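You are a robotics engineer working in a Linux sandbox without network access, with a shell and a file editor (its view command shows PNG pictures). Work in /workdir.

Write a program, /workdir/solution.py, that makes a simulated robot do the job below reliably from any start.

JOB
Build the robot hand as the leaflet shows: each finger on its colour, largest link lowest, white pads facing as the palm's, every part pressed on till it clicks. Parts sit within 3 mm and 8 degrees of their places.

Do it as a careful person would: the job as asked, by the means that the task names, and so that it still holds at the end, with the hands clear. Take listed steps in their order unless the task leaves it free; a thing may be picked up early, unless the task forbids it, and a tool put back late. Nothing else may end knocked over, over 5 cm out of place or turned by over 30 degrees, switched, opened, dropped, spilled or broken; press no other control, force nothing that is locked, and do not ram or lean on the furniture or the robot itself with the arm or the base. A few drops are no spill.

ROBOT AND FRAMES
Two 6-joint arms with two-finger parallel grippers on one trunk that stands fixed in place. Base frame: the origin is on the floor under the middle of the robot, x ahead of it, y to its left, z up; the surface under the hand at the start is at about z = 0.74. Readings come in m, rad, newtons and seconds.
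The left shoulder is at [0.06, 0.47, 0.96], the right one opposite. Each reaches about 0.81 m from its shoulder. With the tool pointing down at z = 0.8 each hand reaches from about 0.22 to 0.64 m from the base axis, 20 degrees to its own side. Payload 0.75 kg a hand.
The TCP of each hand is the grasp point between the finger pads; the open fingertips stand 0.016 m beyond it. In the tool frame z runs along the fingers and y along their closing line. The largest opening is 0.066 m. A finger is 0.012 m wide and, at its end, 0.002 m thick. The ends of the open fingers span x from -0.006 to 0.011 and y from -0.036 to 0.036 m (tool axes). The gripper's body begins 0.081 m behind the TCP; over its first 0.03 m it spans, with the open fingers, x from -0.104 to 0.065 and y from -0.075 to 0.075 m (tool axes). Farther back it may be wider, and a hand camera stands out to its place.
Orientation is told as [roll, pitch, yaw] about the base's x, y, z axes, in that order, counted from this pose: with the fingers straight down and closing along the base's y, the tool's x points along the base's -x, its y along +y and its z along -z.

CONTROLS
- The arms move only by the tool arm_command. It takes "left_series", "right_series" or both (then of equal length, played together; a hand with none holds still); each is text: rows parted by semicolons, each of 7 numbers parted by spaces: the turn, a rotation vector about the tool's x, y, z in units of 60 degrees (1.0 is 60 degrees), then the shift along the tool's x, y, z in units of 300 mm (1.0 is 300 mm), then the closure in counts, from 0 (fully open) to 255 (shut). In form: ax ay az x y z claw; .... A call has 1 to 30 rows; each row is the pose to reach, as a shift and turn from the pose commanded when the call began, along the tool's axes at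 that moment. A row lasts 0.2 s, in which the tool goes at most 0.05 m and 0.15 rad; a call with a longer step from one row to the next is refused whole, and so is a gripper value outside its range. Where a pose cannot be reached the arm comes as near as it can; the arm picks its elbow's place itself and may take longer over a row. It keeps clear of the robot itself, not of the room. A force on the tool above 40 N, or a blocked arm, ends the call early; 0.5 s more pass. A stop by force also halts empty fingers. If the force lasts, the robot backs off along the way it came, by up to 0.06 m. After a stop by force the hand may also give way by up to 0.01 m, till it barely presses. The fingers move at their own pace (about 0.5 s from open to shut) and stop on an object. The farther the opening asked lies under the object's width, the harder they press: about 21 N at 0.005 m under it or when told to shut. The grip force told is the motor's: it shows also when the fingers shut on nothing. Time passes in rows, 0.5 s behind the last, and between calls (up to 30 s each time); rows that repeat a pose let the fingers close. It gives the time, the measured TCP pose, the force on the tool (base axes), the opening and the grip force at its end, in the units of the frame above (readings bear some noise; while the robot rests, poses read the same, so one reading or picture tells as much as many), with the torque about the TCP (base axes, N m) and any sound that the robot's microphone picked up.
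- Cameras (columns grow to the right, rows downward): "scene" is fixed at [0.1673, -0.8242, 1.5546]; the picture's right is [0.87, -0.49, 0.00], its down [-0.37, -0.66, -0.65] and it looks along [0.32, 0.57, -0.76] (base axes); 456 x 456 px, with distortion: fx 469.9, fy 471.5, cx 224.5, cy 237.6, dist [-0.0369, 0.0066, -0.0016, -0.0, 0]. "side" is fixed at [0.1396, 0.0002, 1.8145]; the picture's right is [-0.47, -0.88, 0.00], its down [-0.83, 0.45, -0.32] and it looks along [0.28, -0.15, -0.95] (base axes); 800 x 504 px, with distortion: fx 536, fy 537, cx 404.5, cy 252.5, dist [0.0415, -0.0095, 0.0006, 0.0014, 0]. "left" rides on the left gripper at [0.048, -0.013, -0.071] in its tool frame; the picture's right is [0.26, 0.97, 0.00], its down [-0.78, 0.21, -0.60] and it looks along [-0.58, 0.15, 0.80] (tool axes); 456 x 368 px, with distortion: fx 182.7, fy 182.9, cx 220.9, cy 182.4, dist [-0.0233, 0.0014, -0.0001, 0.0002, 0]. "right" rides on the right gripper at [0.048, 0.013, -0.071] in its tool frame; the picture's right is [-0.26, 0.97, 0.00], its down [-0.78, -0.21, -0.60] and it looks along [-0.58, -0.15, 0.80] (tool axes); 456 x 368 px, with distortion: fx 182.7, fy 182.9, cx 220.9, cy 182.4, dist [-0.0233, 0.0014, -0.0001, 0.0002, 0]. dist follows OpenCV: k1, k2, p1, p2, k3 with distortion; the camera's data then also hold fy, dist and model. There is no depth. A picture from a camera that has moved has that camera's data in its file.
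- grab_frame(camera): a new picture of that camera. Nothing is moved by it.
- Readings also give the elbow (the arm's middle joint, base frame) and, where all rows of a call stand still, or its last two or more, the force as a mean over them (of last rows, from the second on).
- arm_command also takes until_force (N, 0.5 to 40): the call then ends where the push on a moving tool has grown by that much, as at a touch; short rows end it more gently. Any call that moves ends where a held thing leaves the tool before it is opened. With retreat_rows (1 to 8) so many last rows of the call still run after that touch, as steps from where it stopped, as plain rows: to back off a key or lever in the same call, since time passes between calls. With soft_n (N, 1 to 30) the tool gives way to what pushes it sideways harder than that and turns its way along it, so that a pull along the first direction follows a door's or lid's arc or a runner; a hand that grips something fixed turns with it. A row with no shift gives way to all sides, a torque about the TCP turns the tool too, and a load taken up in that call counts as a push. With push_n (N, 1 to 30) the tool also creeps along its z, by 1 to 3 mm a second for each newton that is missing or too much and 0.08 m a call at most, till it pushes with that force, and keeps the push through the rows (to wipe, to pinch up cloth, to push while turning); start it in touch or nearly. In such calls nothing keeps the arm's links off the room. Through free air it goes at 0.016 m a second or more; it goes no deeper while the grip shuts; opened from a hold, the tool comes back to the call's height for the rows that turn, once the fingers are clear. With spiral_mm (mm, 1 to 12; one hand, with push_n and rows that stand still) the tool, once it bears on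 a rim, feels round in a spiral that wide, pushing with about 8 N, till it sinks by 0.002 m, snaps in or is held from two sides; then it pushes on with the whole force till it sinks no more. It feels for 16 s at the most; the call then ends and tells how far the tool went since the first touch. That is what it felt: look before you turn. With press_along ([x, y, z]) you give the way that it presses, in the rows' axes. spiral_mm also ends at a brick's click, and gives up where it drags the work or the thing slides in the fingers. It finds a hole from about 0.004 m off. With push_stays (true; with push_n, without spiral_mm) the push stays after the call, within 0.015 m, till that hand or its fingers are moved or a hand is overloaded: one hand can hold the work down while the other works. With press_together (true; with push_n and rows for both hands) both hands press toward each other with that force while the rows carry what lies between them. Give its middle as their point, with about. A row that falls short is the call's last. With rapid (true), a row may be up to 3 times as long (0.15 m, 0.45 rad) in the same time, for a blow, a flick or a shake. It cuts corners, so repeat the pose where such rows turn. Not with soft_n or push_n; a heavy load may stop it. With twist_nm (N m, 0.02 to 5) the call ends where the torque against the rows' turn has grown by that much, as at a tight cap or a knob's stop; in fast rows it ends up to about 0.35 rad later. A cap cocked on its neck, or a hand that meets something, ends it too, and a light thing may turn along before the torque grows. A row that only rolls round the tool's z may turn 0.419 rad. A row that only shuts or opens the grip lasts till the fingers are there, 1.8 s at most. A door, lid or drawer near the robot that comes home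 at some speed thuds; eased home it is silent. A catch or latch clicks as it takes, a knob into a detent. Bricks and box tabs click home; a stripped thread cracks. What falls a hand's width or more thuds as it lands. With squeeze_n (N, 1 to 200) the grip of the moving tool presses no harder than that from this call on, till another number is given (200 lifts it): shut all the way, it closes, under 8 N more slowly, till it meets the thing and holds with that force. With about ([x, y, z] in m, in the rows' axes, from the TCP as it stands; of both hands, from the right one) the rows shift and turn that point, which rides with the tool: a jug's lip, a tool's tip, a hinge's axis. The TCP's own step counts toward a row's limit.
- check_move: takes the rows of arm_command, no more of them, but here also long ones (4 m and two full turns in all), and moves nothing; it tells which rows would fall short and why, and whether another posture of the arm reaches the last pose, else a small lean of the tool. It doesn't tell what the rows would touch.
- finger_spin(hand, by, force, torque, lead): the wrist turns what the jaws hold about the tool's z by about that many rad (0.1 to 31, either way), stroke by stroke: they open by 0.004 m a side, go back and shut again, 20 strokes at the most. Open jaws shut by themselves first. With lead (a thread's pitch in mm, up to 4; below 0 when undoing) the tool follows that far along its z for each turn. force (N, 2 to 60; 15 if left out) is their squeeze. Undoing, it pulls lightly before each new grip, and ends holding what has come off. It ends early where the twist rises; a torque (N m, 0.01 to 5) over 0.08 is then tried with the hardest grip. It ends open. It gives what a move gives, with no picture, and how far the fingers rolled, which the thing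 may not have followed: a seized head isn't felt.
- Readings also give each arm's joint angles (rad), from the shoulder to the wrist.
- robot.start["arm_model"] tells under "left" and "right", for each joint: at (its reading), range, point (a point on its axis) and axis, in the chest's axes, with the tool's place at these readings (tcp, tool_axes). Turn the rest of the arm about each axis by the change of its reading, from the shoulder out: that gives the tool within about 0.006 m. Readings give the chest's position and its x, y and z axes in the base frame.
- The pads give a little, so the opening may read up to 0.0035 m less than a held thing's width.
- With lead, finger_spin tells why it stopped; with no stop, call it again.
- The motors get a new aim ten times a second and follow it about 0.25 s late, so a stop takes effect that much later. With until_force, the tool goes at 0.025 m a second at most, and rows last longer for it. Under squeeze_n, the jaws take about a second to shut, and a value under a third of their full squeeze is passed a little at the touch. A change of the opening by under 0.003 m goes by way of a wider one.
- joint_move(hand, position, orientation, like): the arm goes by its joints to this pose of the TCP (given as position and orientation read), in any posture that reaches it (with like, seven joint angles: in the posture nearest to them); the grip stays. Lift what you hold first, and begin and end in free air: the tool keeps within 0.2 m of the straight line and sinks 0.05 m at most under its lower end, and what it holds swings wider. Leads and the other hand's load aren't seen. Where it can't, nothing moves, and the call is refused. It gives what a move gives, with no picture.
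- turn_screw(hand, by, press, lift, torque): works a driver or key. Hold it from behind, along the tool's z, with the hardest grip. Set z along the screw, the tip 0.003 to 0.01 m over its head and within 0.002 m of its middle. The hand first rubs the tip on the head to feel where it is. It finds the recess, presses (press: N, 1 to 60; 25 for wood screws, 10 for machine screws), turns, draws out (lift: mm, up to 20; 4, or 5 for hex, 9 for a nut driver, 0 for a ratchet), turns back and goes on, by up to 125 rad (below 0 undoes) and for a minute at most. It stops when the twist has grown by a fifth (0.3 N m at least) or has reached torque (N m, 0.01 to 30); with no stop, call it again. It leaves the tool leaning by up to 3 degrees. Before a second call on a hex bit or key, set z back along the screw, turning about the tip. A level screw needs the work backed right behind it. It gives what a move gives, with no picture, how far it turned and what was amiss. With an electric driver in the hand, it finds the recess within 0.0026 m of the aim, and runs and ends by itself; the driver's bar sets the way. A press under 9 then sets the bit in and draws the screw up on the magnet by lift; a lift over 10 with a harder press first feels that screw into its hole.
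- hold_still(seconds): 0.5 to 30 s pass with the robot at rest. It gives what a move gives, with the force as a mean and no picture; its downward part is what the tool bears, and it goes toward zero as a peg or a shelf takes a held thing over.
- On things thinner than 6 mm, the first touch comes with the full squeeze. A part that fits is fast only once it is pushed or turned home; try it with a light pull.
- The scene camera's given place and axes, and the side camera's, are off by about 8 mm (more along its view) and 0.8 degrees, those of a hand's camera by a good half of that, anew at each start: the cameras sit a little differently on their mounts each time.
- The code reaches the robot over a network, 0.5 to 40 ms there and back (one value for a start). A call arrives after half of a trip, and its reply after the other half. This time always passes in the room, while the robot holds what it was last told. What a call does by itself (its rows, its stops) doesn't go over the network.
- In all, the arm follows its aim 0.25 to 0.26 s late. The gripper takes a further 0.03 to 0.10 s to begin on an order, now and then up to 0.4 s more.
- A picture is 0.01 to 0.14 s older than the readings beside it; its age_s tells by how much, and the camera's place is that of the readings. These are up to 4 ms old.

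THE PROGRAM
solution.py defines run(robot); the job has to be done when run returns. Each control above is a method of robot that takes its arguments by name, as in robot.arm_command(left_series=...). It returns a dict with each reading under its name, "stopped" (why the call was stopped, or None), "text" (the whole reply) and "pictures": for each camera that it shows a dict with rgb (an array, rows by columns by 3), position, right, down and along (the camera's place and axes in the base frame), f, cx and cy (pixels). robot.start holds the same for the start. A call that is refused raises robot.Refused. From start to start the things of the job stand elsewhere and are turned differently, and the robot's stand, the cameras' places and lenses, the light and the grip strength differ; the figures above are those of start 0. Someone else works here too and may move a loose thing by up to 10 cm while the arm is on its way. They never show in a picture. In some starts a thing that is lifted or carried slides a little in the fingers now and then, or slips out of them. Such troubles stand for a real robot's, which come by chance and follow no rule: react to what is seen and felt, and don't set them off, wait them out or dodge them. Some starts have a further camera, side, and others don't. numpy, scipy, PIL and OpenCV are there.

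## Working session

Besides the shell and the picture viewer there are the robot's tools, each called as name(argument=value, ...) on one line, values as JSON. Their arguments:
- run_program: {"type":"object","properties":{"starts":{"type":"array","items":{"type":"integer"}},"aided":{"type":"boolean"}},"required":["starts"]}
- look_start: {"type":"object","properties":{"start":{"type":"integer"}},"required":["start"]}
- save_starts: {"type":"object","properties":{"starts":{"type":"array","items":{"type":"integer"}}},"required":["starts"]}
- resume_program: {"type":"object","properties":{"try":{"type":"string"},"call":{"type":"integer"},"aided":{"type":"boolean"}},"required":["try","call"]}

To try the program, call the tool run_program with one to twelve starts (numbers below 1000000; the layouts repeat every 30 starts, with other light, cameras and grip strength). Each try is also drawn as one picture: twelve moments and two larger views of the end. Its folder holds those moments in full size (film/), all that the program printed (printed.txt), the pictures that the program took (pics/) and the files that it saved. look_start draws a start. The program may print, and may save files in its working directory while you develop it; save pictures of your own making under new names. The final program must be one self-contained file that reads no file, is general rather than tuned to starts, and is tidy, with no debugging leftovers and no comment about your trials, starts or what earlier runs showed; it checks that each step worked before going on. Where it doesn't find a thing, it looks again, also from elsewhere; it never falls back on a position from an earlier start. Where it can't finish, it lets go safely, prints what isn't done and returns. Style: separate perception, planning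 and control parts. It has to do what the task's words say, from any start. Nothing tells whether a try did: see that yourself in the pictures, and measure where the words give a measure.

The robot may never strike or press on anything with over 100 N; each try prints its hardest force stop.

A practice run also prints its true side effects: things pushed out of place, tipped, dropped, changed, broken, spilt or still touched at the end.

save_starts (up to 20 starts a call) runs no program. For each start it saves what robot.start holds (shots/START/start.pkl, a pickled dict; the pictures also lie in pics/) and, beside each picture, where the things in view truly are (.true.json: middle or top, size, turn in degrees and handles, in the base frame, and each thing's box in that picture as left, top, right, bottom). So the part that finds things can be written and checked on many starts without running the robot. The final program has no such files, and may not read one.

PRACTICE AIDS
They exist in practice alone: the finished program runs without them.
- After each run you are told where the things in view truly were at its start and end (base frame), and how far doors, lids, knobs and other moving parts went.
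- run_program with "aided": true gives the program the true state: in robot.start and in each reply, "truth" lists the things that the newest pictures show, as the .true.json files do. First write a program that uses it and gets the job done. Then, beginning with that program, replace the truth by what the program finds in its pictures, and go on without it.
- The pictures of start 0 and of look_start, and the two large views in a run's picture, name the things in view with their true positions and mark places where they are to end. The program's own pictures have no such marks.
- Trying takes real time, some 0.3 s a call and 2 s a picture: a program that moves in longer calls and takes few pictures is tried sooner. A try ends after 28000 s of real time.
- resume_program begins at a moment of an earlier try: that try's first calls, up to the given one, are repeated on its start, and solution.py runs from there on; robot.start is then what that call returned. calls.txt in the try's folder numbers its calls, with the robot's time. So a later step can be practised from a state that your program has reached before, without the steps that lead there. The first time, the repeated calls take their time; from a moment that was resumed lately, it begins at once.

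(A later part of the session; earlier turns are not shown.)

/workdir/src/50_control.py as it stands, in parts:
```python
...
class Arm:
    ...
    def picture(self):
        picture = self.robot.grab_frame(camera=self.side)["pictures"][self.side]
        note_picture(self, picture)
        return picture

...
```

run_program(starts=[545,546,547,548,549,550,551,552,553,554,555,556])

```text
start 545: the program ran to its end; ended at 749 s after 441 calls; force stops 0; side effects: none; picture: runs/042_start545/film.png
truly, at the start (base frame, m): red knuckle middle [0.599, -0.344, 0.768], turned -72.0 degrees; red long link middle [0.358, -0.44, 0.763], turned 85.0 degrees; red short link middle [0.581, -0.151, 0.758], turned -58.0 degrees; fingertip middle [0.568, 0.171, 0.755], turned 109.0 degrees; green knuckle middle [0.446, 0.114, 0.768], turned 68.0 degrees; green long link middle [0.546, -0.284, 0.763], turned -65.0 degrees; green short link middle [0.347, 0.314, 0.758], turned -146.0 degrees; fingertip middle [0.36, -0.529, 0.755], turned -130.0 degrees; blue knuckle middle [0.531, -0.503, 0.768], turned 70.0 degrees; blue long link middle [0.524, -0.398, 0.763], turned -33.0 degrees; blue short link middle [0.268, 0.107, 0.758], turned -81.0 degrees; fingertip middle [0.324, 0.195, 0.755], turned -95.0 degrees; yellow knuckle middle [0.268, 0.168, 0.768], turned 175.0 degrees; yellow long link middle [0.478, -0.335, 0.763], turned -142.0 degrees; yellow short link middle [0.561, -0.051, 0.758], turned -76.0 degrees; fingertip middle [0.334, -0.241, 0.755], turned 122.0 degrees
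truly, at the end (base frame, m): red knuckle middle [0.427, -0.058, 0.864], turned -90.0 degrees; red long link middle [0.427, -0.058, 0.905], turned -90.0 degrees; red short link middle [0.424, -0.058, 0.935], turned -90.0 degrees; fingertip middle [0.425, -0.058, 0.957], turned -13.0 degrees; green knuckle middle [0.428, -0.11, 0.864], turned -90.0 degrees; green long link middle [0.428, -0.11, 0.905], turned -90.0 degrees; green short link middle [0.424, -0.11, 0.935], turned -90.0 degrees; fingertip middle [0.425, -0.218, 0.914], turned -179.0 degrees; blue knuckle middle [0.428, -0.162, 0.864], turned -91.0 degrees; blue long link middle [0.428, -0.162, 0.904], turned -90.0 degrees; blue short link middle [0.424, -0.162, 0.935], turned -90.0 degrees; fingertip middle [0.425, -0.109, 0.957], turned 176.0 degrees; yellow knuckle middle [0.427, -0.218, 0.82], turned -90.0 degrees; yellow long link middle [0.427, -0.218, 0.861], turned -90.0 degrees; yellow short link middle [0.424, -0.218, 0.892], turned -90.0 degrees; fingertip middle [0.425, -0.162, 0.957], turned 101.0 degrees
The hand is built.

start 546: the program ran to its end; ended at 755 s after 430 calls; force stops 0; side effects: none; picture: runs/042_start546/film.png
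truly, at the start (base frame, m): red knuckle middle [0.436, -0.31, 0.768], turned 5.0 degrees; red long link middle [0.402, -0.382, 0.763], turned 47.0 degrees; red short link middle [0.261, -0.057, 0.758], turned 144.0 degrees; fingertip middle [0.614, 0.235, 0.755], turned 48.0 degrees; green knuckle middle [0.26, 0.126, 0.768], turned 150.0 degrees; green long link middle [0.488, -0.18, 0.763], turned -104.0 degrees; green short link middle [0.285, -0.006, 0.758], turned 29.0 degrees; fingertip middle [0.422, -0.196, 0.755], turned -115.0 degrees; blue knuckle middle [0.25, -0.183, 0.768], turned 158.0 degrees; blue long link middle [0.423, -0.13, 0.763], turned -148.0 degrees; blue short link middle [0.53, 0.183, 0.758], turned -93.0 degrees; fingertip middle [0.375, 0.397, 0.755], turned -156.0 degrees; yellow knuckle middle [0.277, 0.427, 0.768], turned -119.0 degrees; yellow long link middle [0.273, -0.119, 0.763], turned -18.0 degrees; yellow short link middle [0.32, 0.253, 0.758], turned -143.0 degrees; fingertip middle [0.508, 0.253, 0.755], turned 107.0 degrees
truly, at the end (base frame, m): red knuckle middle [0.378, 0.042, 0.863], turned -90.0 degrees; red long link middle [0.378, 0.042, 0.904], turned -90.0 degrees; red short link middle [0.374, 0.042, 0.935], turned -90.0 degrees; fingertip middle [0.375, -0.061, 0.957], turned -30.0 degrees; green knuckle middle [0.377, -0.01, 0.864], turned -90.0 degrees; green long link middle [0.377, -0.01, 0.905], turned -90.0 degrees; green short link middle [0.374, -0.01, 0.935], turned -89.0 degrees; fingertip middle [0.375, -0.117, 0.914], turned -161.0 degrees; blue knuckle middle [0.377, -0.062, 0.864], turned -90.0 degrees; blue long link middle [0.377, -0.062, 0.905], turned -90.0 degrees; blue short link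 middle [0.374, -0.062, 0.935], turned -90.0 degrees; fingertip middle [0.375, 0.042, 0.957], turned 33.0 degrees; yellow knuckle middle [0.378, -0.118, 0.821], turned -90.0 degrees; yellow long link middle [0.378, -0.117, 0.862], turned -90.0 degrees; yellow short link middle [0.374, -0.117, 0.892], turned -90.0 degrees; fingertip middle [0.375, -0.01, 0.957], turned 40.0 degrees
The hand is built.

start 547: the program ran to its end; ended at 921 s after 531 calls; force stops 0; side effects: none; picture: runs/042_start547/film.png
truly, at the start (base frame, m): red knuckle middle [0.387, 0.009, 0.768], turned 168.0 degrees; red long link middle [0.439, -0.325, 0.763], turned 71.0 degrees; red short link middle [0.499, -0.412, 0.758], turned -177.0 degrees; fingertip middle [0.307, 0.176, 0.755], turned 57.0 degrees; green knuckle middle [0.514, 0.052, 0.768], turned -157.0 degrees; green long link middle [0.318, -0.077, 0.763], turned -100.0 degrees; green short link middle [0.304, 0.052, 0.758], turned 151.0 degrees; fingertip middle [0.325, -0.326, 0.755], turned 139.0 degrees; blue knuckle middle [0.409, -0.214, 0.768], turned -134.0 degrees; blue long link middle [0.518, -0.234, 0.763], turned -151.0 degrees; blue short link middle [0.538, 0.209, 0.758], turned -97.0 degrees; fingertip middle [0.462, 0.143, 0.755], turned 92.0 degrees; yellow knuckle middle [0.435, 0.222, 0.768], turned -112.0 degrees; yellow long link middle [0.509, -0.332, 0.763], turned -1.0 degrees; yellow short link middle [0.616, -0.091, 0.758], turned 27.0 degrees; fingertip middle [0.596, -0.204, 0.755], turned -99.0 degrees
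truly, at the end (base frame, m): red knuckle middle [0.477, -0.058, 0.864], turned -90.0 degrees; red long link middle [0.477, -0.058, 0.905], turned -89.0 degrees; red short link middle [0.474, -0.059, 0.935], turned -89.0 degrees; fingertip middle [0.475, -0.11, 0.957], turned -166.0 degrees; green knuckle middle [0.477, -0.11, 0.864], turned -91.0 degrees; green long link middle [0.477, -0.11, 0.905], turned -90.0 degrees; green short link middle [0.474, -0.11, 0.935], turned -90.0 degrees; fingertip middle [0.475, -0.219, 0.914], turned 53.0 degrees; blue knuckle middle [0.477, -0.162, 0.864], turned -91.0 degrees; blue long link middle [0.477, -0.162, 0.905], turned -90.0 degrees; blue short link middle [0.474, -0.162, 0.935], turned -90.0 degrees; fingertip middle [0.475, -0.059, 0.957], turned -18.0 degrees; yellow knuckle middle [0.477, -0.218, 0.821], turned -91.0 degrees; yellow long link middle [0.477, -0.218, 0.862], turned -91.0 degrees; yellow short link middle [0.474, -0.218, 0.892], turned -90.0 degrees; fingertip middle [0.475, -0.162, 0.957], turned -127.0 degrees
The hand is built.

start 548: the program ran to its end; ended at 627 s after 335 calls; force stops 0; side effects: none; picture: runs/042_start548/film.png
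truly, at the start (base frame, m): red knuckle middle [0.293, -0.086, 0.768], turned 60.0 degrees; red long link middle [0.332, 0.038, 0.763], turned 96.0 degrees; red short link middle [0.31, -0.299, 0.758], turned 128.0 degrees; fingertip middle [0.422, 0.19, 0.755], turned 100.0 degrees; green knuckle middle [0.541, 0.09, 0.768], turned -90.0 degrees; green long link middle [0.422, -0.131, 0.763], turned 85.0 degrees; green short link middle [0.271, -0.016, 0.758], turned -64.0 degrees; fingertip middle [0.387, -0.206, 0.755], turned 39.0 degrees; blue knuckle middle [0.445, -0.394, 0.768], turned 142.0 degrees; blue long link middle [0.504, -0.124, 0.763], turned 114.0 degrees; blue short link middle [0.336, 0.323, 0.758], turned 149.0 degrees; fingertip middle [0.283, 0.041, 0.755], turned -74.0 degrees; yellow knuckle middle [0.323, 0.156, 0.768], turned -63.0 degrees; yellow long link middle [0.511, -0.204, 0.763], turned 121.0 degrees; yellow short link middle [0.244, 0.25, 0.758], turned -157.0 degrees; fingertip middle [0.53, 0.282, 0.755], turned 142.0 degrees
truly, at the end (base frame, m): red knuckle middle [0.427, 0.092, 0.864], turned -90.0 degrees; red long link middle [0.332, 0.038, 0.763], turned 96.0 degrees; red short link middle [0.31, -0.299, 0.758], turned 128.0 degrees; fingertip middle [0.422, 0.19, 0.755], turned 100.0 degrees; green knuckle middle [0.609, 0.096, 0.759], turned -62.0 degrees; green long link middle [0.422, -0.131, 0.763], turned 85.0 degrees; green short link middle [0.271, -0.016, 0.758], turned -64.0 degrees; fingertip middle [0.387, -0.206, 0.755], turned 39.0 degrees; blue knuckle middle [0.427, -0.012, 0.864], turned -90.0 degrees; blue long link middle [0.504, -0.124, 0.763], turned 114.0 degrees; blue short link middle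 [0.336, 0.323, 0.758], turned 149.0 degrees; fingertip middle [0.283, 0.041, 0.755], turned -74.0 degrees; yellow knuckle middle [0.428, -0.068, 0.821], turned -91.0 degrees; yellow long link middle [0.511, -0.204, 0.763], turned 121.0 degrees; yellow short link middle [0.244, 0.25, 0.758], turned -157.0 degrees; fingertip middle [0.53, 0.282, 0.755], turned 142.0 degrees
Not done: no green knuckle is to be found within reach. Parts that are not on the hand: green knuckle, yellow long link, blue long link, green long link, red long link, yellow short link, blue short link, green short link, red short link, yellow fingertip, blue fingertip, green fingertip, red fingertip.

start 549: the program ran to its end; ended at 755 s after 435 calls; force stops 0; side effects: none; picture: runs/042_start549/film.png
truly, at the start (base frame, m): red knuckle middle [0.315, -0.304, 0.768], turned -124.0 degrees; red long link middle [0.361, -0.46, 0.763], turned -76.0 degrees; red short link middle [0.536, -0.293, 0.758], turned 102.0 degrees; fingertip middle [0.465, 0.003, 0.755], turned -82.0 degrees; green knuckle middle [0.389, 0.054, 0.768], turned -99.0 degrees; green long link middle [0.481, -0.266, 0.763], turned 41.0 degrees; green short link middle [0.309, -0.224, 0.758], turned -31.0 degrees; fingertip middle [0.308, -0.113, 0.755], turned 145.0 degrees; blue knuckle middle [0.571, -0.117, 0.768], turned -100.0 degrees; blue long link middle [0.552, -0.354, 0.763], turned -129.0 degrees; blue short link middle [0.624, 0.012, 0.758], turned -138.0 degrees; fingertip middle [0.376, 0.118, 0.755], turned 135.0 degrees; yellow knuckle middle [0.651, 0.235, 0.768], turned -155.0 degrees; yellow long link middle [0.488, -0.397, 0.763], turned 136.0 degrees; yellow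 short link middle [0.376, -0.163, 0.758], turned 144.0 degrees; fingertip middle [0.574, -0.225, 0.755], turned -110.0 degrees
truly, at the end (base frame, m): red knuckle middle [0.477, -0.058, 0.864], turned -90.0 degrees; red long link middle [0.477, -0.058, 0.905], turned -90.0 degrees; red short link middle [0.473, -0.058, 0.936], turned -90.0 degrees; fingertip middle [0.465, 0.003, 0.755], turned -82.0 degrees; green knuckle middle [0.478, -0.11, 0.864], turned -90.0 degrees; green long link middle [0.478, -0.11, 0.904], turned -90.0 degrees; green short link middle [0.474, -0.11, 0.935], turned -90.0 degrees; fingertip middle [0.308, -0.113, 0.755], turned 145.0 degrees; blue knuckle middle [0.478, -0.162, 0.863], turned -90.0 degrees; blue long link middle [0.478, -0.162, 0.904], turned -90.0 degrees; blue short link middle [0.608, -0.048, 0.758], turned -143.0 degrees; fingertip middle [0.376, 0.118, 0.755], turned 135.0 degrees; yellow knuckle middle [0.477, -0.218, 0.82], turned -90.0 degrees; yellow long link middle [0.477, -0.218, 0.861], turned -90.0 degrees; yellow short link middle [0.474, -0.218, 0.892], turned -90.0 degrees; fingertip middle [0.574, -0.225, 0.755], turned -110.0 degrees
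Not done: no blue short link is to be found within reach. Parts that are not on the hand: blue short link, yellow fingertip, blue fingertip, green fingertip, red fingertip.

start 550: the program ran to its end; ended at 728 s after 438 calls; force stops 0; side effects: none; picture: runs/042_start550/film.png
truly, at the start (base frame, m): red knuckle middle [0.34, -0.342, 0.768], turned -71.0 degrees; red long link middle [0.281, -0.432, 0.763], turned -122.0 degrees; red short link middle [0.51, -0.222, 0.758], turned 157.0 degrees; fingertip middle [0.47, -0.142, 0.755], turned 172.0 degrees; green knuckle middle [0.315, 0.154, 0.768], turned 130.0 degrees; green long link middle [0.389, -0.638, 0.763], turned -81.0 degrees; green short link middle [0.362, -0.014, 0.758], turned 74.0 degrees; fingertip middle [0.435, -0.469, 0.755], turned 173.0 degrees; blue knuckle middle [0.218, -0.598, 0.768], turned -130.0 degrees; blue long link middle [0.487, -0.295, 0.763], turned -81.0 degrees; blue short link middle [0.387, 0.065, 0.758], turned -80.0 degrees; fingertip middle [0.302, -0.058, 0.755], turned 32.0 degrees; yellow knuckle middle [0.508, -0.047, 0.768], turned -51.0 degrees; yellow long link middle [0.457, -0.361, 0.763], turned -162.0 degrees; yellow short link middle [0.209, -0.194, 0.758], turned 130.0 degrees; fingertip middle [0.299, 0.22, 0.755], turned 95.0 degrees
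truly, at the end (base frame, m): red knuckle middle [0.377, -0.108, 0.863], turned -90.0 degrees; red long link middle [0.377, -0.108, 0.904], turned -90.0 degrees; red short link middle [0.374, -0.108, 0.935], turned -90.0 degrees; fingertip middle [0.375, -0.16, 0.957], turned 135.0 degrees; green knuckle middle [0.377, -0.16, 0.864], turned -90.0 degrees; green long link middle [0.377, -0.16, 0.904], turned -89.0 degrees; green short link middle [0.374, -0.16, 0.935], turned -90.0 degrees; fingertip middle [0.375, -0.268, 0.914], turned -120.0 degrees; blue knuckle middle [0.377, -0.212, 0.863], turned -90.0 degrees; blue long link middle [0.377, -0.212, 0.904], turned -90.0 degrees; blue short link middle [0.374, -0.212, 0.935], turned -90.0 degrees; fingertip middle [0.375, -0.212, 0.957], turned -156.0 degrees; yellow knuckle middle [0.377, -0.268, 0.82], turned -89.0 degrees; yellow long link middle [0.377, -0.268, 0.861], turned -90.0 degrees; yellow short link middle [0.374, -0.268, 0.892], turned -90.0 degrees; fingertip middle [0.375, -0.108, 0.957], turned -137.0 degrees
The hand is built.

start 551: the program ran to its end; ended at 765 s after 453 calls; force stops 0; side effects: none; picture: runs/042_start551/film.png
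truly, at the start (base frame, m): red knuckle middle [0.274, -0.216, 0.768], turned 133.0 degrees; red long link middle [0.354, -0.302, 0.763], turned -14.0 degrees; red short link middle [0.5, -0.246, 0.758], turned -125.0 degrees; fingertip middle [0.271, -0.061, 0.755], turned -54.0 degrees; green knuckle middle [0.532, -0.149, 0.768], turned -161.0 degrees; green long link middle [0.522, -0.487, 0.763], turned 12.0 degrees; green short link middle [0.547, 0.165, 0.758], turned 150.0 degrees; fingertip middle [0.412, -0.349, 0.755], turned 52.0 degrees; blue knuckle middle [0.266, -0.341, 0.768], turned 103.0 degrees; blue long link middle [0.45, -0.525, 0.763], turned 93.0 degrees; blue short link middle [0.445, 0.096, 0.758], turned 64.0 degrees; fingertip middle [0.367, 0.03, 0.755], turned -153.0 degrees; yellow knuckle middle [0.323, 0.169, 0.768], turned 149.0 degrees; yellow long link middle [0.363, -0.579, 0.763], turned -159.0 degrees; yellow short link middle [0.533, -0.084, 0.758], turned -55.0 degrees; fingertip middle [0.298, -0.01, 0.755], turned -58.0 degrees
truly, at the end (base frame, m): red knuckle middle [0.427, -0.058, 0.864], turned -90.0 degrees; red long link middle [0.427, -0.057, 0.905], turned -90.0 degrees; red short link middle [0.424, -0.057, 0.935], turned -90.0 degrees; fingertip middle [0.425, -0.11, 0.957], turned -35.0 degrees; green knuckle middle [0.428, -0.11, 0.863], turned -91.0 degrees; green long link middle [0.428, -0.11, 0.904], turned -90.0 degrees; green short link middle [0.424, -0.11, 0.935], turned -90.0 degrees; fingertip middle [0.425, -0.218, 0.914], turned 82.0 degrees; blue knuckle middle [0.428, -0.162, 0.864], turned -90.0 degrees; blue long link middle [0.428, -0.162, 0.905], turned -90.0 degrees; blue short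 link middle [0.424, -0.162, 0.935], turned -90.0 degrees; fingertip middle [0.425, -0.057, 0.957], turned 140.0 degrees; yellow knuckle middle [0.427, -0.218, 0.82], turned -90.0 degrees; yellow long link middle [0.427, -0.218, 0.861], turned -90.0 degrees; yellow short link middle [0.424, -0.218, 0.892], turned -90.0 degrees; fingertip middle [0.425, -0.162, 0.957], turned -92.0 degrees
The hand is built.

start 552: the program ran to its end; ended at 733 s after 439 calls; force stops 0; side effects: none; picture: runs/042_start552/film.png
truly, at the start (base frame, m): red knuckle middle [0.261, -0.267, 0.768], turned 41.0 degrees; red long link middle [0.243, -0.086, 0.763], turned -3.0 degrees; red short link middle [0.325, -0.165, 0.758], turned 83.0 degrees; fingertip middle [0.286, 0.075, 0.755], turned 107.0 degrees; green knuckle middle [0.454, -0.233, 0.768], turned 55.0 degrees; green long link middle [0.39, -0.251, 0.763], turned -100.0 degrees; green short link middle [0.566, -0.072, 0.758], turned -1.0 degrees; fingertip middle [0.226, -0.199, 0.755], turned -138.0 degrees; blue knuckle middle [0.49, -0.327, 0.768], turned 156.0 degrees; blue long link middle [0.395, -0.309, 0.763], turned 51.0 degrees; blue short link middle [0.461, 0.136, 0.758], turned 0.0 degrees; fingertip middle [0.384, 0.162, 0.755], turned -164.0 degrees; yellow knuckle middle [0.35, 0.399, 0.768], turned -27.0 degrees; yellow long link middle [0.406, -0.389, 0.763], turned -131.0 degrees; yellow short link middle [0.352, 0.063, 0.758], turned -82.0 degrees; fingertip middle [0.459, -0.173, 0.755], turned -165.0 degrees
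truly, at the end (base frame, m): red knuckle middle [0.378, -0.008, 0.863], turned -90.0 degrees; red long link middle [0.378, -0.008, 0.904], turned -91.0 degrees; red short link middle [0.374, -0.008, 0.935], turned -91.0 degrees; fingertip middle [0.375, -0.112, 0.957], turned -20.0 degrees; green knuckle middle [0.377, -0.06, 0.864], turned -90.0 degrees; green long link middle [0.377, -0.06, 0.905], turned -90.0 degrees; green short link middle [0.374, -0.06, 0.935], turned -90.0 degrees; fingertip middle [0.375, -0.06, 0.957], turned 34.0 degrees; blue knuckle middle [0.378, -0.112, 0.864], turned -90.0 degrees; blue long link middle [0.378, -0.112, 0.904], turned -90.0 degrees; blue short link middle [0.374, -0.112, 0.935], turned -90.0 degrees; fingertip middle [0.375, -0.008, 0.957], turned 51.0 degrees; yellow knuckle middle [0.378, -0.168, 0.82], turned -90.0 degrees; yellow long link middle [0.377, -0.168, 0.861], turned -90.0 degrees; yellow short link middle [0.374, -0.168, 0.892], turned -90.0 degrees; fingertip middle [0.375, -0.168, 0.914], turned -176.0 degrees
The hand is built.

start 553: the program ran to its end; ended at 850 s after 491 calls; force stops 0; side effects: none; picture: runs/042_start553/film.png
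truly, at the start (base frame, m): red knuckle middle [0.338, -0.25, 0.768], turned -171.0 degrees; red long link middle [0.303, -0.476, 0.763], turned -53.0 degrees; red short link middle [0.45, -0.504, 0.758], turned -72.0 degrees; fingertip middle [0.371, 0.042, 0.755], turned 102.0 degrees; green knuckle middle [0.618, 0.171, 0.768], turned -117.0 degrees; green long link middle [0.478, -0.409, 0.763], turned 154.0 degrees; green short link middle [0.341, 0.158, 0.758], turned 99.0 degrees; fingertip middle [0.519, -0.339, 0.755], turned -101.0 degrees; blue knuckle middle [0.47, -0.586, 0.768], turned 15.0 degrees; blue long link middle [0.484, 0.056, 0.763], turned -59.0 degrees; blue short link middle [0.588, -0.066, 0.758], turned -146.0 degrees; fingertip middle [0.511, 0.314, 0.755], turned 156.0 degrees; yellow knuckle middle [0.455, 0.193, 0.768], turned 77.0 degrees; yellow long link middle [0.38, -0.326, 0.763], turned 168.0 degrees; yellow short link middle [0.298, 0.09, 0.758], turned 28.0 degrees; fingertip middle [0.321, 0.216, 0.755], turned -120.0 degrees
truly, at the end (base frame, m): red knuckle middle [0.478, -0.058, 0.864], turned -90.0 degrees; red long link middle [0.478, -0.058, 0.904], turned -90.0 degrees; red short link middle [0.474, -0.058, 0.935], turned -90.0 degrees; fingertip middle [0.475, -0.162, 0.957], turned -14.0 degrees; green knuckle middle [0.477, -0.11, 0.863], turned -90.0 degrees; green long link middle [0.478, -0.11, 0.904], turned -90.0 degrees; green short link middle [0.474, -0.11, 0.935], turned -90.0 degrees; fingertip middle [0.475, -0.218, 0.914], turned -166.0 degrees; blue knuckle middle [0.478, -0.162, 0.864], turned -90.0 degrees; blue long link middle [0.478, -0.162, 0.905], turned -90.0 degrees; blue short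 link middle [0.474, -0.162, 0.935], turned -90.0 degrees; fingertip middle [0.475, -0.058, 0.957], turned 14.0 degrees; yellow knuckle middle [0.478, -0.218, 0.821], turned -90.0 degrees; yellow long link middle [0.478, -0.218, 0.861], turned -90.0 degrees; yellow short link middle [0.474, -0.218, 0.892], turned -90.0 degrees; fingertip middle [0.475, -0.11, 0.957], turned 12.0 degrees
The hand is built.

start 554: the program ran to its end; ended at 750 s after 437 calls; force stops 0; side effects: none; picture: runs/042_start554/film.png
truly, at the start (base frame, m): red knuckle middle [0.582, -0.153, 0.768], turned -125.0 degrees; red long link middle [0.413, -0.532, 0.763], turned -89.0 degrees; red short link middle [0.512, -0.133, 0.758], turned 113.0 degrees; fingertip middle [0.481, 0.04, 0.755], turned -106.0 degrees; green knuckle middle [0.396, 0.156, 0.768], turned -67.0 degrees; green long link middle [0.372, -0.242, 0.763], turned 127.0 degrees; green short link middle [0.574, 0.067, 0.758], turned 75.0 degrees; fingertip middle [0.43, -0.405, 0.755], turned 111.0 degrees; blue knuckle middle [0.304, -0.069, 0.768], turned 101.0 degrees; blue long link middle [0.366, -0.414, 0.763], turned -7.0 degrees; blue short link middle [0.537, -0.088, 0.758], turned -76.0 degrees; fingertip middle [0.349, 0.041, 0.755], turned -88.0 degrees; yellow knuckle middle [0.35, 0.268, 0.768], turned 79.0 degrees; yellow long link middle [0.381, -0.341, 0.763], turned 163.0 degrees; yellow short link middle [0.305, -0.224, 0.758], turned -91.0 degrees; fingertip middle [0.312, -0.011, 0.755], turned 29.0 degrees
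truly, at the end (base frame, m): red knuckle middle [0.427, -0.058, 0.864], turned -90.0 degrees; red long link middle [0.427, -0.058, 0.905], turned -91.0 degrees; red short link middle [0.424, -0.058, 0.935], turned -90.0 degrees; fingertip middle [0.425, -0.058, 0.957], turned -133.0 degrees; green knuckle middle [0.427, -0.11, 0.863], turned -90.0 degrees; green long link middle [0.427, -0.11, 0.904], turned -90.0 degrees; green short link middle [0.424, -0.11, 0.935], turned -90.0 degrees; fingertip middle [0.425, -0.162, 0.957], turned 92.0 degrees; blue knuckle middle [0.427, -0.162, 0.863], turned -90.0 degrees; blue long link middle [0.427, -0.162, 0.904], turned -90.0 degrees; blue short link middle [0.424, -0.162, 0.935], turned -90.0 degrees; fingertip middle [0.425, -0.11, 0.957], turned 169.0 degrees; yellow knuckle middle [0.427, -0.218, 0.82], turned -90.0 degrees; yellow long link middle [0.427, -0.218, 0.861], turned -91.0 degrees; yellow short link middle [0.424, -0.218, 0.892], turned -90.0 degrees; fingertip middle [0.425, -0.218, 0.914], turned 5.0 degrees
The hand is built.

start 555: the program ran to its end; ended at 837 s after 488 calls; force stops 5, the hardest at 50 N; side effects: none; picture: runs/042_start555/film.png
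truly, at the start (base frame, m): red knuckle middle [0.338, -0.116, 0.768], turned -3.0 degrees; red long link middle [0.405, -0.118, 0.763], turned 9.0 degrees; red short link middle [0.543, 0.053, 0.758], turned 43.0 degrees; fingertip middle [0.645, 0.252, 0.755], turned 74.0 degrees; green knuckle middle [0.34, 0.381, 0.768], turned 70.0 degrees; green long link middle [0.456, -0.116, 0.763], turned -77.0 degrees; green short link middle [0.345, 0.284, 0.758], turned 31.0 degrees; fingertip middle [0.348, -0.363, 0.755], turned -144.0 degrees; blue knuckle middle [0.436, -0.277, 0.768], turned 67.0 degrees; blue long link middle [0.505, -0.315, 0.763], turned -3.0 degrees; blue short link middle [0.306, 0.178, 0.758], turned 96.0 degrees; fingertip middle [0.46, 0.176, 0.755], turned -163.0 degrees; yellow knuckle middle [0.401, 0.186, 0.768], turned -107.0 degrees; yellow long link middle [0.352, -0.305, 0.763], turned 26.0 degrees; yellow short link middle [0.524, 0.156, 0.758], turned -104.0 degrees; fingertip middle [0.239, 0.081, 0.755], turned -110.0 degrees
truly, at the end (base frame, m): red knuckle middle [0.427, 0.092, 0.865], turned -90.0 degrees; red long link middle [0.426, 0.093, 0.908], turned -89.0 degrees; red short link middle [0.42, 0.224, 0.753], turned 142.0 degrees; fingertip middle [0.425, -0.012, 0.957], turned 9.0 degrees; green knuckle middle [0.428, 0.04, 0.864], turned -90.0 degrees; green long link middle [0.428, 0.04, 0.905], turned -91.0 degrees; green short link middle [0.424, 0.04, 0.935], turned -90.0 degrees; fingertip middle [0.425, -0.067, 0.914], turned 6.0 degrees; blue knuckle middle [0.428, -0.012, 0.864], turned -90.0 degrees; blue long link middle [0.428, -0.012, 0.905], turned -90.0 degrees; blue short link middle [0.424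, -0.012, 0.935], turned -90.0 degrees; fingertip middle [0.406, 0.207, 0.752], turned -40.0 degrees; yellow knuckle middle [0.428, -0.068, 0.821], turned -90.0 degrees; yellow long link middle [0.428, -0.068, 0.862], turned -91.0 degrees; yellow short link middle [0.424, -0.067, 0.892], turned -90.0 degrees; fingertip middle [0.426, 0.04, 0.957], turned 83.0 degrees
Not done: stopped in row 5 (left hand): the force on the tool passed its limit at 50 N (the readings are from after the stop); the commanded pose is now the measured one. Parts that are not on the hand: red fingertip.

start 556: the program ran to its end; ended at 680 s after 424 calls; force stops 0; side effects: none; picture: runs/042_start556/film.png
truly, at the start (base frame, m): red knuckle middle [0.475, -0.139, 0.768], turned -171.0 degrees; red long link middle [0.426, -0.527, 0.763], turned -140.0 degrees; red short link middle [0.453, -0.465, 0.758], turned 88.0 degrees; fingertip middle [0.295, -0.002, 0.755], turned 58.0 degrees; green knuckle middle [0.389, 0.027, 0.768], turned 174.0 degrees; green long link middle [0.521, -0.382, 0.763], turned 15.0 degrees; green short link middle [0.521, 0.094, 0.758], turned -95.0 degrees; fingertip middle [0.441, -0.349, 0.755], turned -23.0 degrees; blue knuckle middle [0.538, -0.195, 0.768], turned -36.0 degrees; blue long link middle [0.332, -0.253, 0.763], turned 49.0 degrees; blue short link middle [0.401, 0.176, 0.758], turned 5.0 degrees; fingertip middle [0.245, -0.126, 0.755], turned 110.0 degrees; yellow knuckle middle [0.308, 0.103, 0.768], turned 82.0 degrees; yellow long link middle [0.321, -0.568, 0.763], turned 69.0 degrees; yellow short link middle [0.292, 0.219, 0.758], turned -115.0 degrees; fingertip middle [0.25, -0.255, 0.755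], turned -56.0 degrees
truly, at the end (base frame, m): red knuckle middle [0.378, -0.058, 0.864], turned -91.0 degrees; red long link middle [0.378, -0.058, 0.905], turned -90.0 degrees; red short link middle [0.375, -0.058, 0.935], turned -89.0 degrees; fingertip middle [0.375, -0.162, 0.957], turned 127.0 degrees; green knuckle middle [0.378, -0.11, 0.864], turned -90.0 degrees; green long link middle [0.378, -0.11, 0.905], turned -90.0 degrees; green short link middle [0.374, -0.109, 0.935], turned -90.0 degrees; fingertip middle [0.375, -0.218, 0.914], turned 21.0 degrees; blue knuckle middle [0.378, -0.162, 0.863], turned -90.0 degrees; blue long link middle [0.378, -0.162, 0.904], turned -90.0 degrees; blue short link middle [0.374, -0.162, 0.935], turned -90.0 degrees; fingertip middle [0.375, -0.109, 0.957], turned 14.0 degrees; yellow knuckle middle [0.377, -0.218, 0.82], turned -90.0 degrees; yellow long link middle [0.377, -0.218, 0.861], turned -90.0 degrees; yellow short link middle [0.374, -0.218, 0.892], turned -90.0 degrees; fingertip middle [0.376, -0.058, 0.957], turned -41.0 degrees
The hand is built.
```

View /workdir/runs/042_start555/film.png

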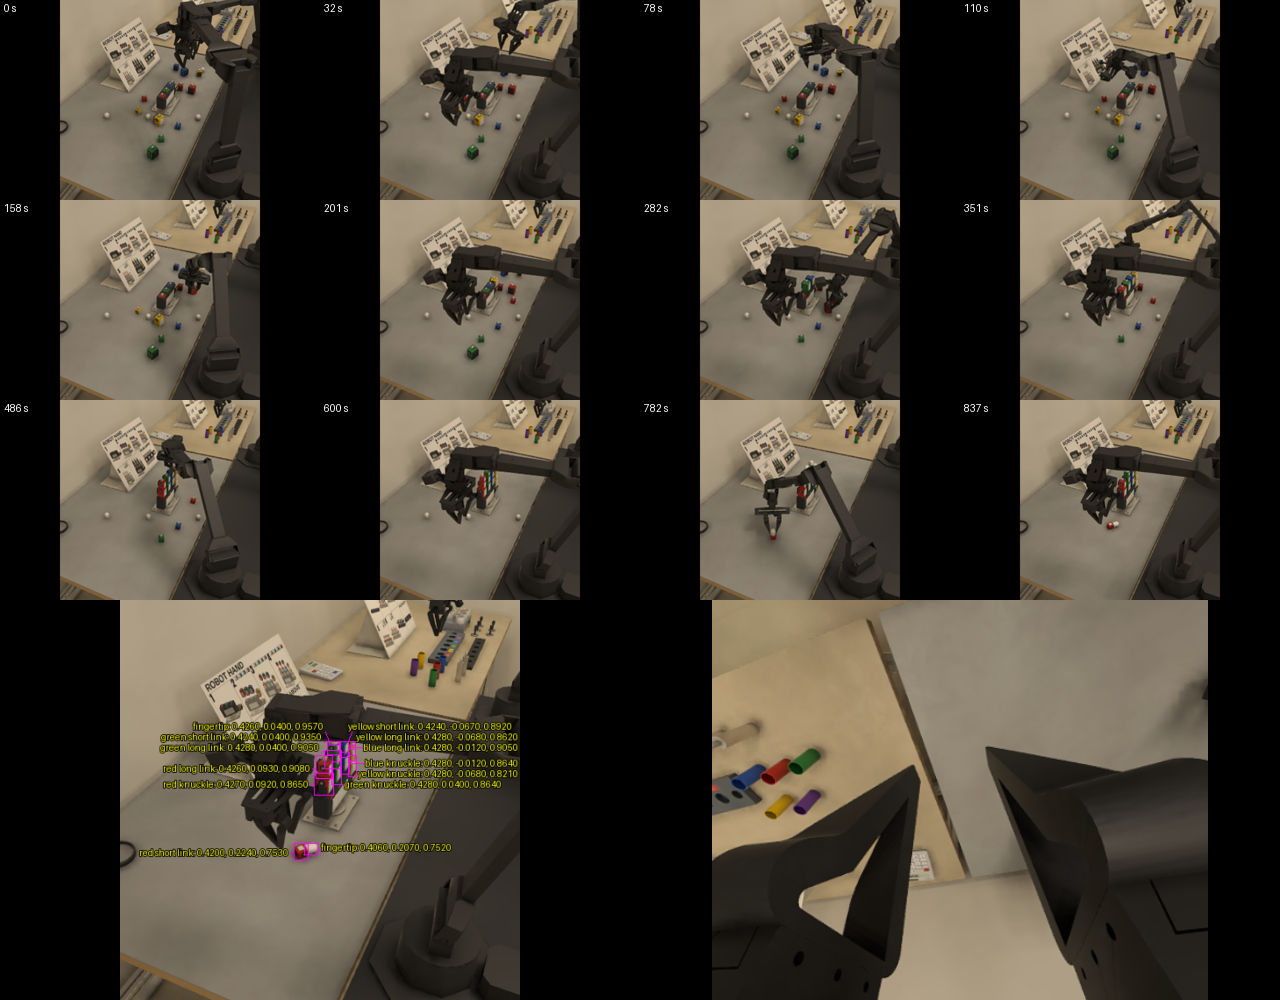

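```bash
cd /workdir; for s in 555; do awk '/grab_frame/{n++; $0=$0" pic"n} (NR>=440)||/joint_move/{print}' runs/042_start$s/calls.txt | paste -sd'|' | sed 's/arm_command/a/g; s/grab_frame //g; s/ s / /g'; done; for s in 548 549; do awk '/grab_frame/{n++} /joint_move/{print $0, n}' runs/042_start$s/calls.txt | paste -sd'|'; done; sed -n 135,440p src/40_planning.py
```

```text
1 0.8 joint_move|2 1.6 joint_move|440 746.5 a|441 747.6 a|442 749.2 a|443 750.3 a|444 751.5 a|445 752.6 a|446 754.3 a|447 755.5 a|448 756.8 a|449 758.4 a|450 759.9 a|451 759.9 pic67|452 763.6 a|453 769.2 a|454 769.2 pic68|455 770.8 a|456 773.2 a|457 774.1 a|458 775.5 a|459 776.2 joint_move|460 780.0 a|461 780.1 pic69|462 782.0 a|463 783.5 a|464 784.4 a|465 785.8 a|466 786.5 joint_move|467 796.0 a|468 796.0 pic70|469 797.9 a|470 799.2 a|471 800.2 a|472 801.5 a|473 802.3 joint_move|474 811.4 a|475 811.5 pic71|476 813.5 a|477 814.4 a|478 815.7 a|479 816.5 joint_move|480 825.8 a|481 825.8 pic72|482 827.8 a|483 829.2 a|484 830.5 a|485 831.5 a|486 832.6 a|487 834.4 a|488 836.9 a
1 1.3 s joint_move |2 2.0 s joint_move |55 136.4 s joint_move 18|140 293.6 s joint_move 29
1 0.8 s joint_move |2 1.6 s joint_move 


def rise(side, joints, height):
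    """Postures that take the tool straight up to a height; where the wrist can't keep it level, the wrist stays."""
    tool, path = forward(side, joints), [joints]
    for posture in straight(side, tool, raised(tool, max(height - tool[2, 3], 0))):
        if posture[4] < LOWEST[4] or np.abs(posture - path[-1])[3:].max() > 0.15:
            posture[3:] = path[-1][3:]
        path.append(np.clip(posture, np.minimum(LOWEST, joints), np.maximum(HIGHEST, joints)))


def route(side, start, goal, gap, obstacles, held=None):
    """Postures that lead from one posture to another, over everything between. held: a body in the tool frame."""
    ends = forward(side, start), forward(side, goal)

    def spare(joints):
        tool = forward(side, joints)
        load = ROOMY if held is None else obstacles.clearance(held[0], tool @ held[1])
        return min(obstacles.room(side, joints, gap), load)

    at_ends = spare(start), spare(goal)
    best, best_lack = None, np.inf
    for height in min(end[2, 3] for end in ends) + np.arange(0, 0.34, 0.04):
        path = densified(np.vstack([rise(side, start, height), rise(side, goal, height)[::-1]]), 0.04)
        lack = 0.0
        for joints in path[::2]:
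            place = forward(side, joints)[:3, 3]
            wanted = min([0.03] + [at_end - 0.003 + 0.3 * length((place - end[:3, 3])[:2])
                                   for at_end, end in zip(at_ends, ends)])
            lack = max(lack, wanted - spare(joints))
            if lack >= best_lack:
                break
        if lack < best_lack:
            best, best_lack = path, lack
        if lack <= 0:
            break
    return best


# ---- Places to look from ---------------------------------------------------------------------------------------------

def viewpoints(side, target, distances):
    """All easy postures in which the hand's camera has the target in free sight, with the camera's places."""
    sight = turned(-Y * 12 * DEGREE)[:, 2]
    outward = turned(Z * heading(target - SHOULDERS[side]))
    poses = []
    for lean, sway, spin in itertools.product(range(-30, 61, 15), (-30, 0, 30), range(-135, 136, 45)):
        rotation = (outward @ turned(-Y * lean * DEGREE) @ turned(X * sway * DEGREE) @ turned(Z * spin * DEGREE)
                    @ DOWN @ turned(Y * 12 * DEGREE))
        poses += [frame(target - rotation @ (sight * distance + nominal_eye(side)[:3, 3]), rotation)
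                  for distance in distances]
    poses = np.array(poses)
    postures = backward(side, poses)
    easy = strain(postures) < 1.2
    return postures[easy], (poses @ nominal_eye(side))[easy, :3, 3]


def spread_out(postures, count):
    """So many of the postures, as unlike each other as they can be, in the order of their hand roll."""
    scaled = postures * (2, 2, 1.5, 1.5, 1.5, 0.6)
    chosen = list(strain(postures).argsort()[:1])
    while len(chosen) < min(count, len(postures)):
        chosen.append(length(scaled[:, None] - scaled[chosen]).min(1).argmax())
    return sorted(postures[chosen], key=lambda joints: joints[5])


# ---- Grasps and the ways of a part to its seat -----------------------------------------------------------------------

JAW_SPARE, HOVER, PEEP = 0.006, 0.075, 0.036
RELAY_COST, ASKEW_COST, LAST_RESORT = 3.0, 2.0, 10.0


@dataclass(eq=False)
class Grasp:
    """A way to hold a part: the arm, the tool's pose in the part's frame, and the part's width between the jaws."""
    side: str
    way: tuple              # what it was planned as
    tool: np.ndarray
    width: float
    span: float             # what it takes up between the jaws, if they meet it askew
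    cost: float
    square: bool            # whether it is fit for pressing the part on

    @property
    def gap(self):
        return min(self.span + 2 * JAW_SPARE, OPEN_GAP)


@dataclass
class Step:
    """Take the part, as if it had the pose source, and bring it to the pose target: its seat, or a spot between."""
    grasp: Grasp
    source: np.ndarray
    target: np.ndarray
    final: bool
    cost: float


def grasp_on(kind, side, quarters, height, tilt, sway=0, twist=0):
    """The grasp on a pair of a part's faces, at this share of its height. The three angles are in degrees."""
    corners = part_shape(kind, RED).corners
    facing = turned(Z * quarters * np.pi / 2)
    extent = corners @ facing[:, 1]
    pinch = facing[:, 1] * (extent.max() + extent.min()) / 2 + Z * height * kind.height / 1000
    rotation = facing @ turned(Z * twist * DEGREE) @ turned(X * sway * DEGREE) @ turned(Y * tilt * DEGREE) @ DOWN
    square = sway == twist == 0 and abs(tilt) < 55
    cost = ((min(abs(tilt), 60) / 35) ** 2 + (sway / 15) ** 2 + (twist / 20) ** 2 + 0.3 * (height != kind.grips[0])
            + (0 if square else ASKEW_COST))
    return Grasp(side, (kind, side, quarters, tilt, sway, twist), frame(pinch - rotation @ PINCH, rotation),
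                 np.ptp(extent), 2 * np.abs((corners - pinch) @ rotation[:, 1]).max(), cost, square)


@functools.cache
def square_grasps(kind):
    ways = itertools.product(SIDES, range(4), kind.grips, (0, 15, -15, 30, -30, 42, -42, 52, -52))
    return [grasp_on(kind, *way) for way in ways]


@functools.cache
def askew_grasps(kind, overturned):
    """Grasps that will do to fetch a part out of a tight place, or to turn one that lies."""
    sizes = (90, 100, 110, 120, 130, 140) if overturned else (10, 22, 33, 42, 47, 52, 57, 72, 90)
    tilts = [sign * size for size in sizes for sign in (1, -1)]
    ways = itertools.product(SIDES, range(4), [np.mean(kind.grips)], tilts, (0, 12, -12, 20, -20), (0, 14, -14))
    return [grasp_on(kind, *way) for way in ways]


def grasp_in_hand(planned, kind, held):
    """The grasp that has come of a planned one, the part having this pose in the tool frame."""
    tool = inverse(held)
    pinch = apply(tool, PINCH) * 1000
    square = (planned.square and length(pinch[:2]) < 0.25 * kind.width and abs(tool[2, 1]) < 0.1 and tool[2, 2] < -0.5
              and 0.2 < pinch[2] / kind.height < kind.grips[1] + 0.14)
    return dataclasses.replace(planned, tool=tool, square=square)


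def has_slid(planned, actual):
    slide = inverse(planned.tool) @ actual.tool
    return length(apply(slide, PINCH) - PINCH) > 0.005 or length(turn_of(slide[:3, :3])) > 7 * DEGREE


def hovering(grip):
    """The tool's pose over a grip, from which the camera has the part in its picture."""
    return raised(grip, HOVER - 0.035 * max(-grip[2, 0], 0))


def alike(kind, pose):
    """The poses that are as good as this one."""
    turns = (0, 30, 60) if kind is FINGERTIP else (0,)
    return np.array([pose @ frame(rotation=turned(Z * turn * DEGREE)) for turn in turns])


class Stances:
    """What it costs to hold a part at each of some poses with each grasp. Clearance is checked only when it matters.

    Without obstacles, all are free.
    """

    def __init__(self, grasps, poses, obstacles=None, lift=HOVER):
        self.grasps, self.poses, self.obstacles, self.lift = grasps, poses, obstacles, lift
        self.costs = np.zeros((len(grasps), len(poses)))
        self.checked = np.full(self.costs.shape, obstacles is None)
        for side in {grasp.side for grasp in grasps if obstacles}:
            its = [i for i, grasp in enumerate(grasps) if grasp.side == side]
            tools = poses @ np.array([grasps[i].tool for i in its])[:, None]
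            self.costs[its] = np.maximum(strain(backward(side, tools)), strain(backward(side, raised(tools, lift))))

    def charged(self, surcharge=lambda grasp: 0):
        """Adds what the grasps themselves cost."""
        self.costs += np.array([grasp.cost + surcharge(grasp) for grasp in self.grasps])[:, None]
        return self

    def holds(self, grasp, pose):
        """Whether the cost of this grasp at this pose (both by number) is final already; it is afterwards."""
        if self.checked[grasp, pose]:
            return True
        self.checked[grasp, pose] = True
        side, tool, gap = self.grasps[grasp].side, self.poses[pose] @ self.grasps[grasp].tool, self.grasps[grasp].gap
        room = ROOMY
        for height in (0, 0.02, 0.045, self.lift):
            room = min(room, self.obstacles.room(side, backward(side, raised(tool, height)), gap))
            if room < -0.001:
                self.costs[grasp, pose] = np.inf
                return False
        self.costs[grasp, pose] += 2.5 * max(1 - room / 0.011, 0) ** 2 + LAST_RESORT * (room < 0.002)
        return False

    def cheapest(self, count):
        """So many of the cheapest grasps that have room, with their costs."""
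        while True:
            best = [(grasp, self.costs[grasp].argmin()) for grasp in np.argsort(self.costs.min(1))[:count]]
            best = [which for which in best if np.isfinite(self.costs[which])]
            if all([self.holds(*which) for which in best]):
                return [(self.grasps[grasp], self.costs[grasp, pose]) for grasp, pose in best]


def best_step(sources, seats, spots=None, again=None):
    """The first step of the cheapest way to a seat, or None.

    With spots the way leads over one of them, where the part is taken up as again tells. Without again, the spot is
    one that is near to the seat.
    """
    while True:
        taking = sources.costs.min(1)[:, None]
        if spots is None:
            totals = taking + seats.costs
        elif again is None:
            totals = taking + spots.costs + 10 * length((spots.poses - seats.poses[0])[:, :2, 3]) + LAST_RESORT
        else:
            onward = again.costs + (seats.costs.min(1) + [grasp.cost for grasp in seats.grasps])[:, None]
            totals = taking + spots.costs + onward.min(0) + RELAY_COST
        if not np.isfinite(totals).any():
            return None
        grasp, target = np.unravel_index(totals.argmin(), totals.shape)
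        source = sources.costs[grasp].argmin()
        needs = [(sources, grasp, source), (spots or seats, grasp, target)]
        if again is not None:
            second = onward[:, target].argmin()
            needs += [(seats, second, seats.costs[second].argmin()), (again, second, target)]
        if all(stances.holds(*which) for stances, *which in needs):
            return Step(sources.grasps[grasp], sources.poses[source], (spots or seats).poses[target], spots is None,
                        totals[grasp, target])


def free_spots(bench, part, rotation):
    """Poses in which the part, turned like this but for its heading, could rest well apart from everything else."""
    places = np.mgrid[0.23:0.56:0.04, -0.36:0.37:0.04, TABLE:TABLE + 1].reshape(3, -1).T
    places = places[bench.on_table(places, 0.045)]
    for shunned in bench.shunned:
        places = places[length((places - shunned)[:, :2]) > 0.06]
    others = Obstacles(bench.bodies()).tree
    gaps = np.min([others.query(places + Z * height)[0] for height in (0.01, 0.04)], axis=0)
    places = places[gaps >= min(0.048, np.sort(gaps)[-10])]
    poses = [resting(part.kind, turned(Z * turn) @ rotation, np.zeros(2)) for turn in np.arange(12) * np.pi / 6]
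    return np.array([frame(place * (1, 1, 0)) @ pose for place in places for pose in poses])


def plan(bench, part, seat, surcharge, held=None, later=None):
    """The next step on the part's way to its seat, or None.

    surcharge gives an extra cost for a grasp; held is the grasp that holds the part already. With later, the
    obstacles at the time when its turn comes, the step only brings it to a spot from which it can be taken then.
    """
    now, built, squares = Obstacles(bench.bodies(but=part)), Obstacles(bench.fixtures), square_grasps(part.kind)
    poses, seats = alike(part.kind, part.pose), Stances(squares, alike(part.kind, seat), built, PEEP)
    seats.costs += [[bench.misses[grasp.side] + bench.misses[grasp.way]] for grasp in squares]

    def relays(sources, rotation, onward):
        places = free_spots(bench, part, rotation)
        spots = Stances(sources.grasps, places, now)
        again = spots if sources.grasps is squares and not later else Stances(squares, places, later or now)
        return best_step(sources, onward, spots, again) or best_step(sources, onward, spots)

    def options():
        """Ever more roundabout steps, each with the cost under which no further one need be sought."""
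        sources = Stances([held], poses) if held else Stances(squares, poses, now).charged(surcharge)
        if not later and (not held or held.square):
            yield best_step(sources, Stances([held], seats.poses, built, PEEP) if held else seats), RELAY_COST
        yield relays(sources, UPRIGHT, seats), LAST_RESORT
        if not held:
            grasps = Stances(askew_grasps(part.kind, part.overturned), poses, now).charged(surcharge).cheapest(24)
            sources = Stances([grasp for grasp, _ in grasps], poses, now).charged(surcharge)
            yield relays(sources, UPRIGHT, seats), np.inf
        if held or not part.upright:
            rotation = DOWN @ held.tool[:3, :3].T if held else ON_MOTOR if part.overturned else part.pose[:3, :3]
            yield relays(sources, rotation, Stances(squares, seats.poses)), np.inf

    best = None
    for step, enough in options():
        best = min(filter(None, (best, step)), key=lambda option: option.cost, default=None)
        if best and best.cost < enough:
            break
    return best


def obstacles_at_turn_of(bench, part):
    """The obstacles as they will be, at the worst, when this part's turn comes."""
    layer = LAYERS.index(part.kind)
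    built = [(part_shape(kind, colour), seat_of(bench.palm, colour, kind)) for kind in LAYERS[:layer + 1]
             for colour in bench.open_seats(kind) if (kind, colour) != (part.kind, part.colour)]
    waiting = [other.body for other in bench.loose if other is not part and LAYERS.index(other.kind) > layer]
    return Obstacles(bench.fixtures + built + waiting)


def taking_cost(part, obstacles, grasps):
    """What the easiest of these ways to take the part costs."""
    cheapest = Stances(grasps, alike(part.kind, part.pose), obstacles).charged().cheapest(1)
    return cheapest[0][1] if cheapest else np.inf


# ---- Feeling for the peg ---------------------------------------------------------------------------------------------

def next_aim(seen, tried):
    """Where the peg is likeliest to be caught, given where it was seen and the places where it was missed."""
    places = seen + np.mgrid[-0.006:0.0061:0.0005, -0.006:0.0061:0.0005, 0:1].reshape(3, -1).T
    odds = 1 / (1 + (length(places - seen) / 0.002) ** 2) ** 2.5

    def caught(offsets):
        return 1 / (1 + (length(offsets[..., :2]) / 0.0019) ** 8)

    for place in tried:
        odds *= 1 - 0.95 * caught(places - place)
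    return places[(caught(places[:, None] - places) @ odds).argmax()]
```

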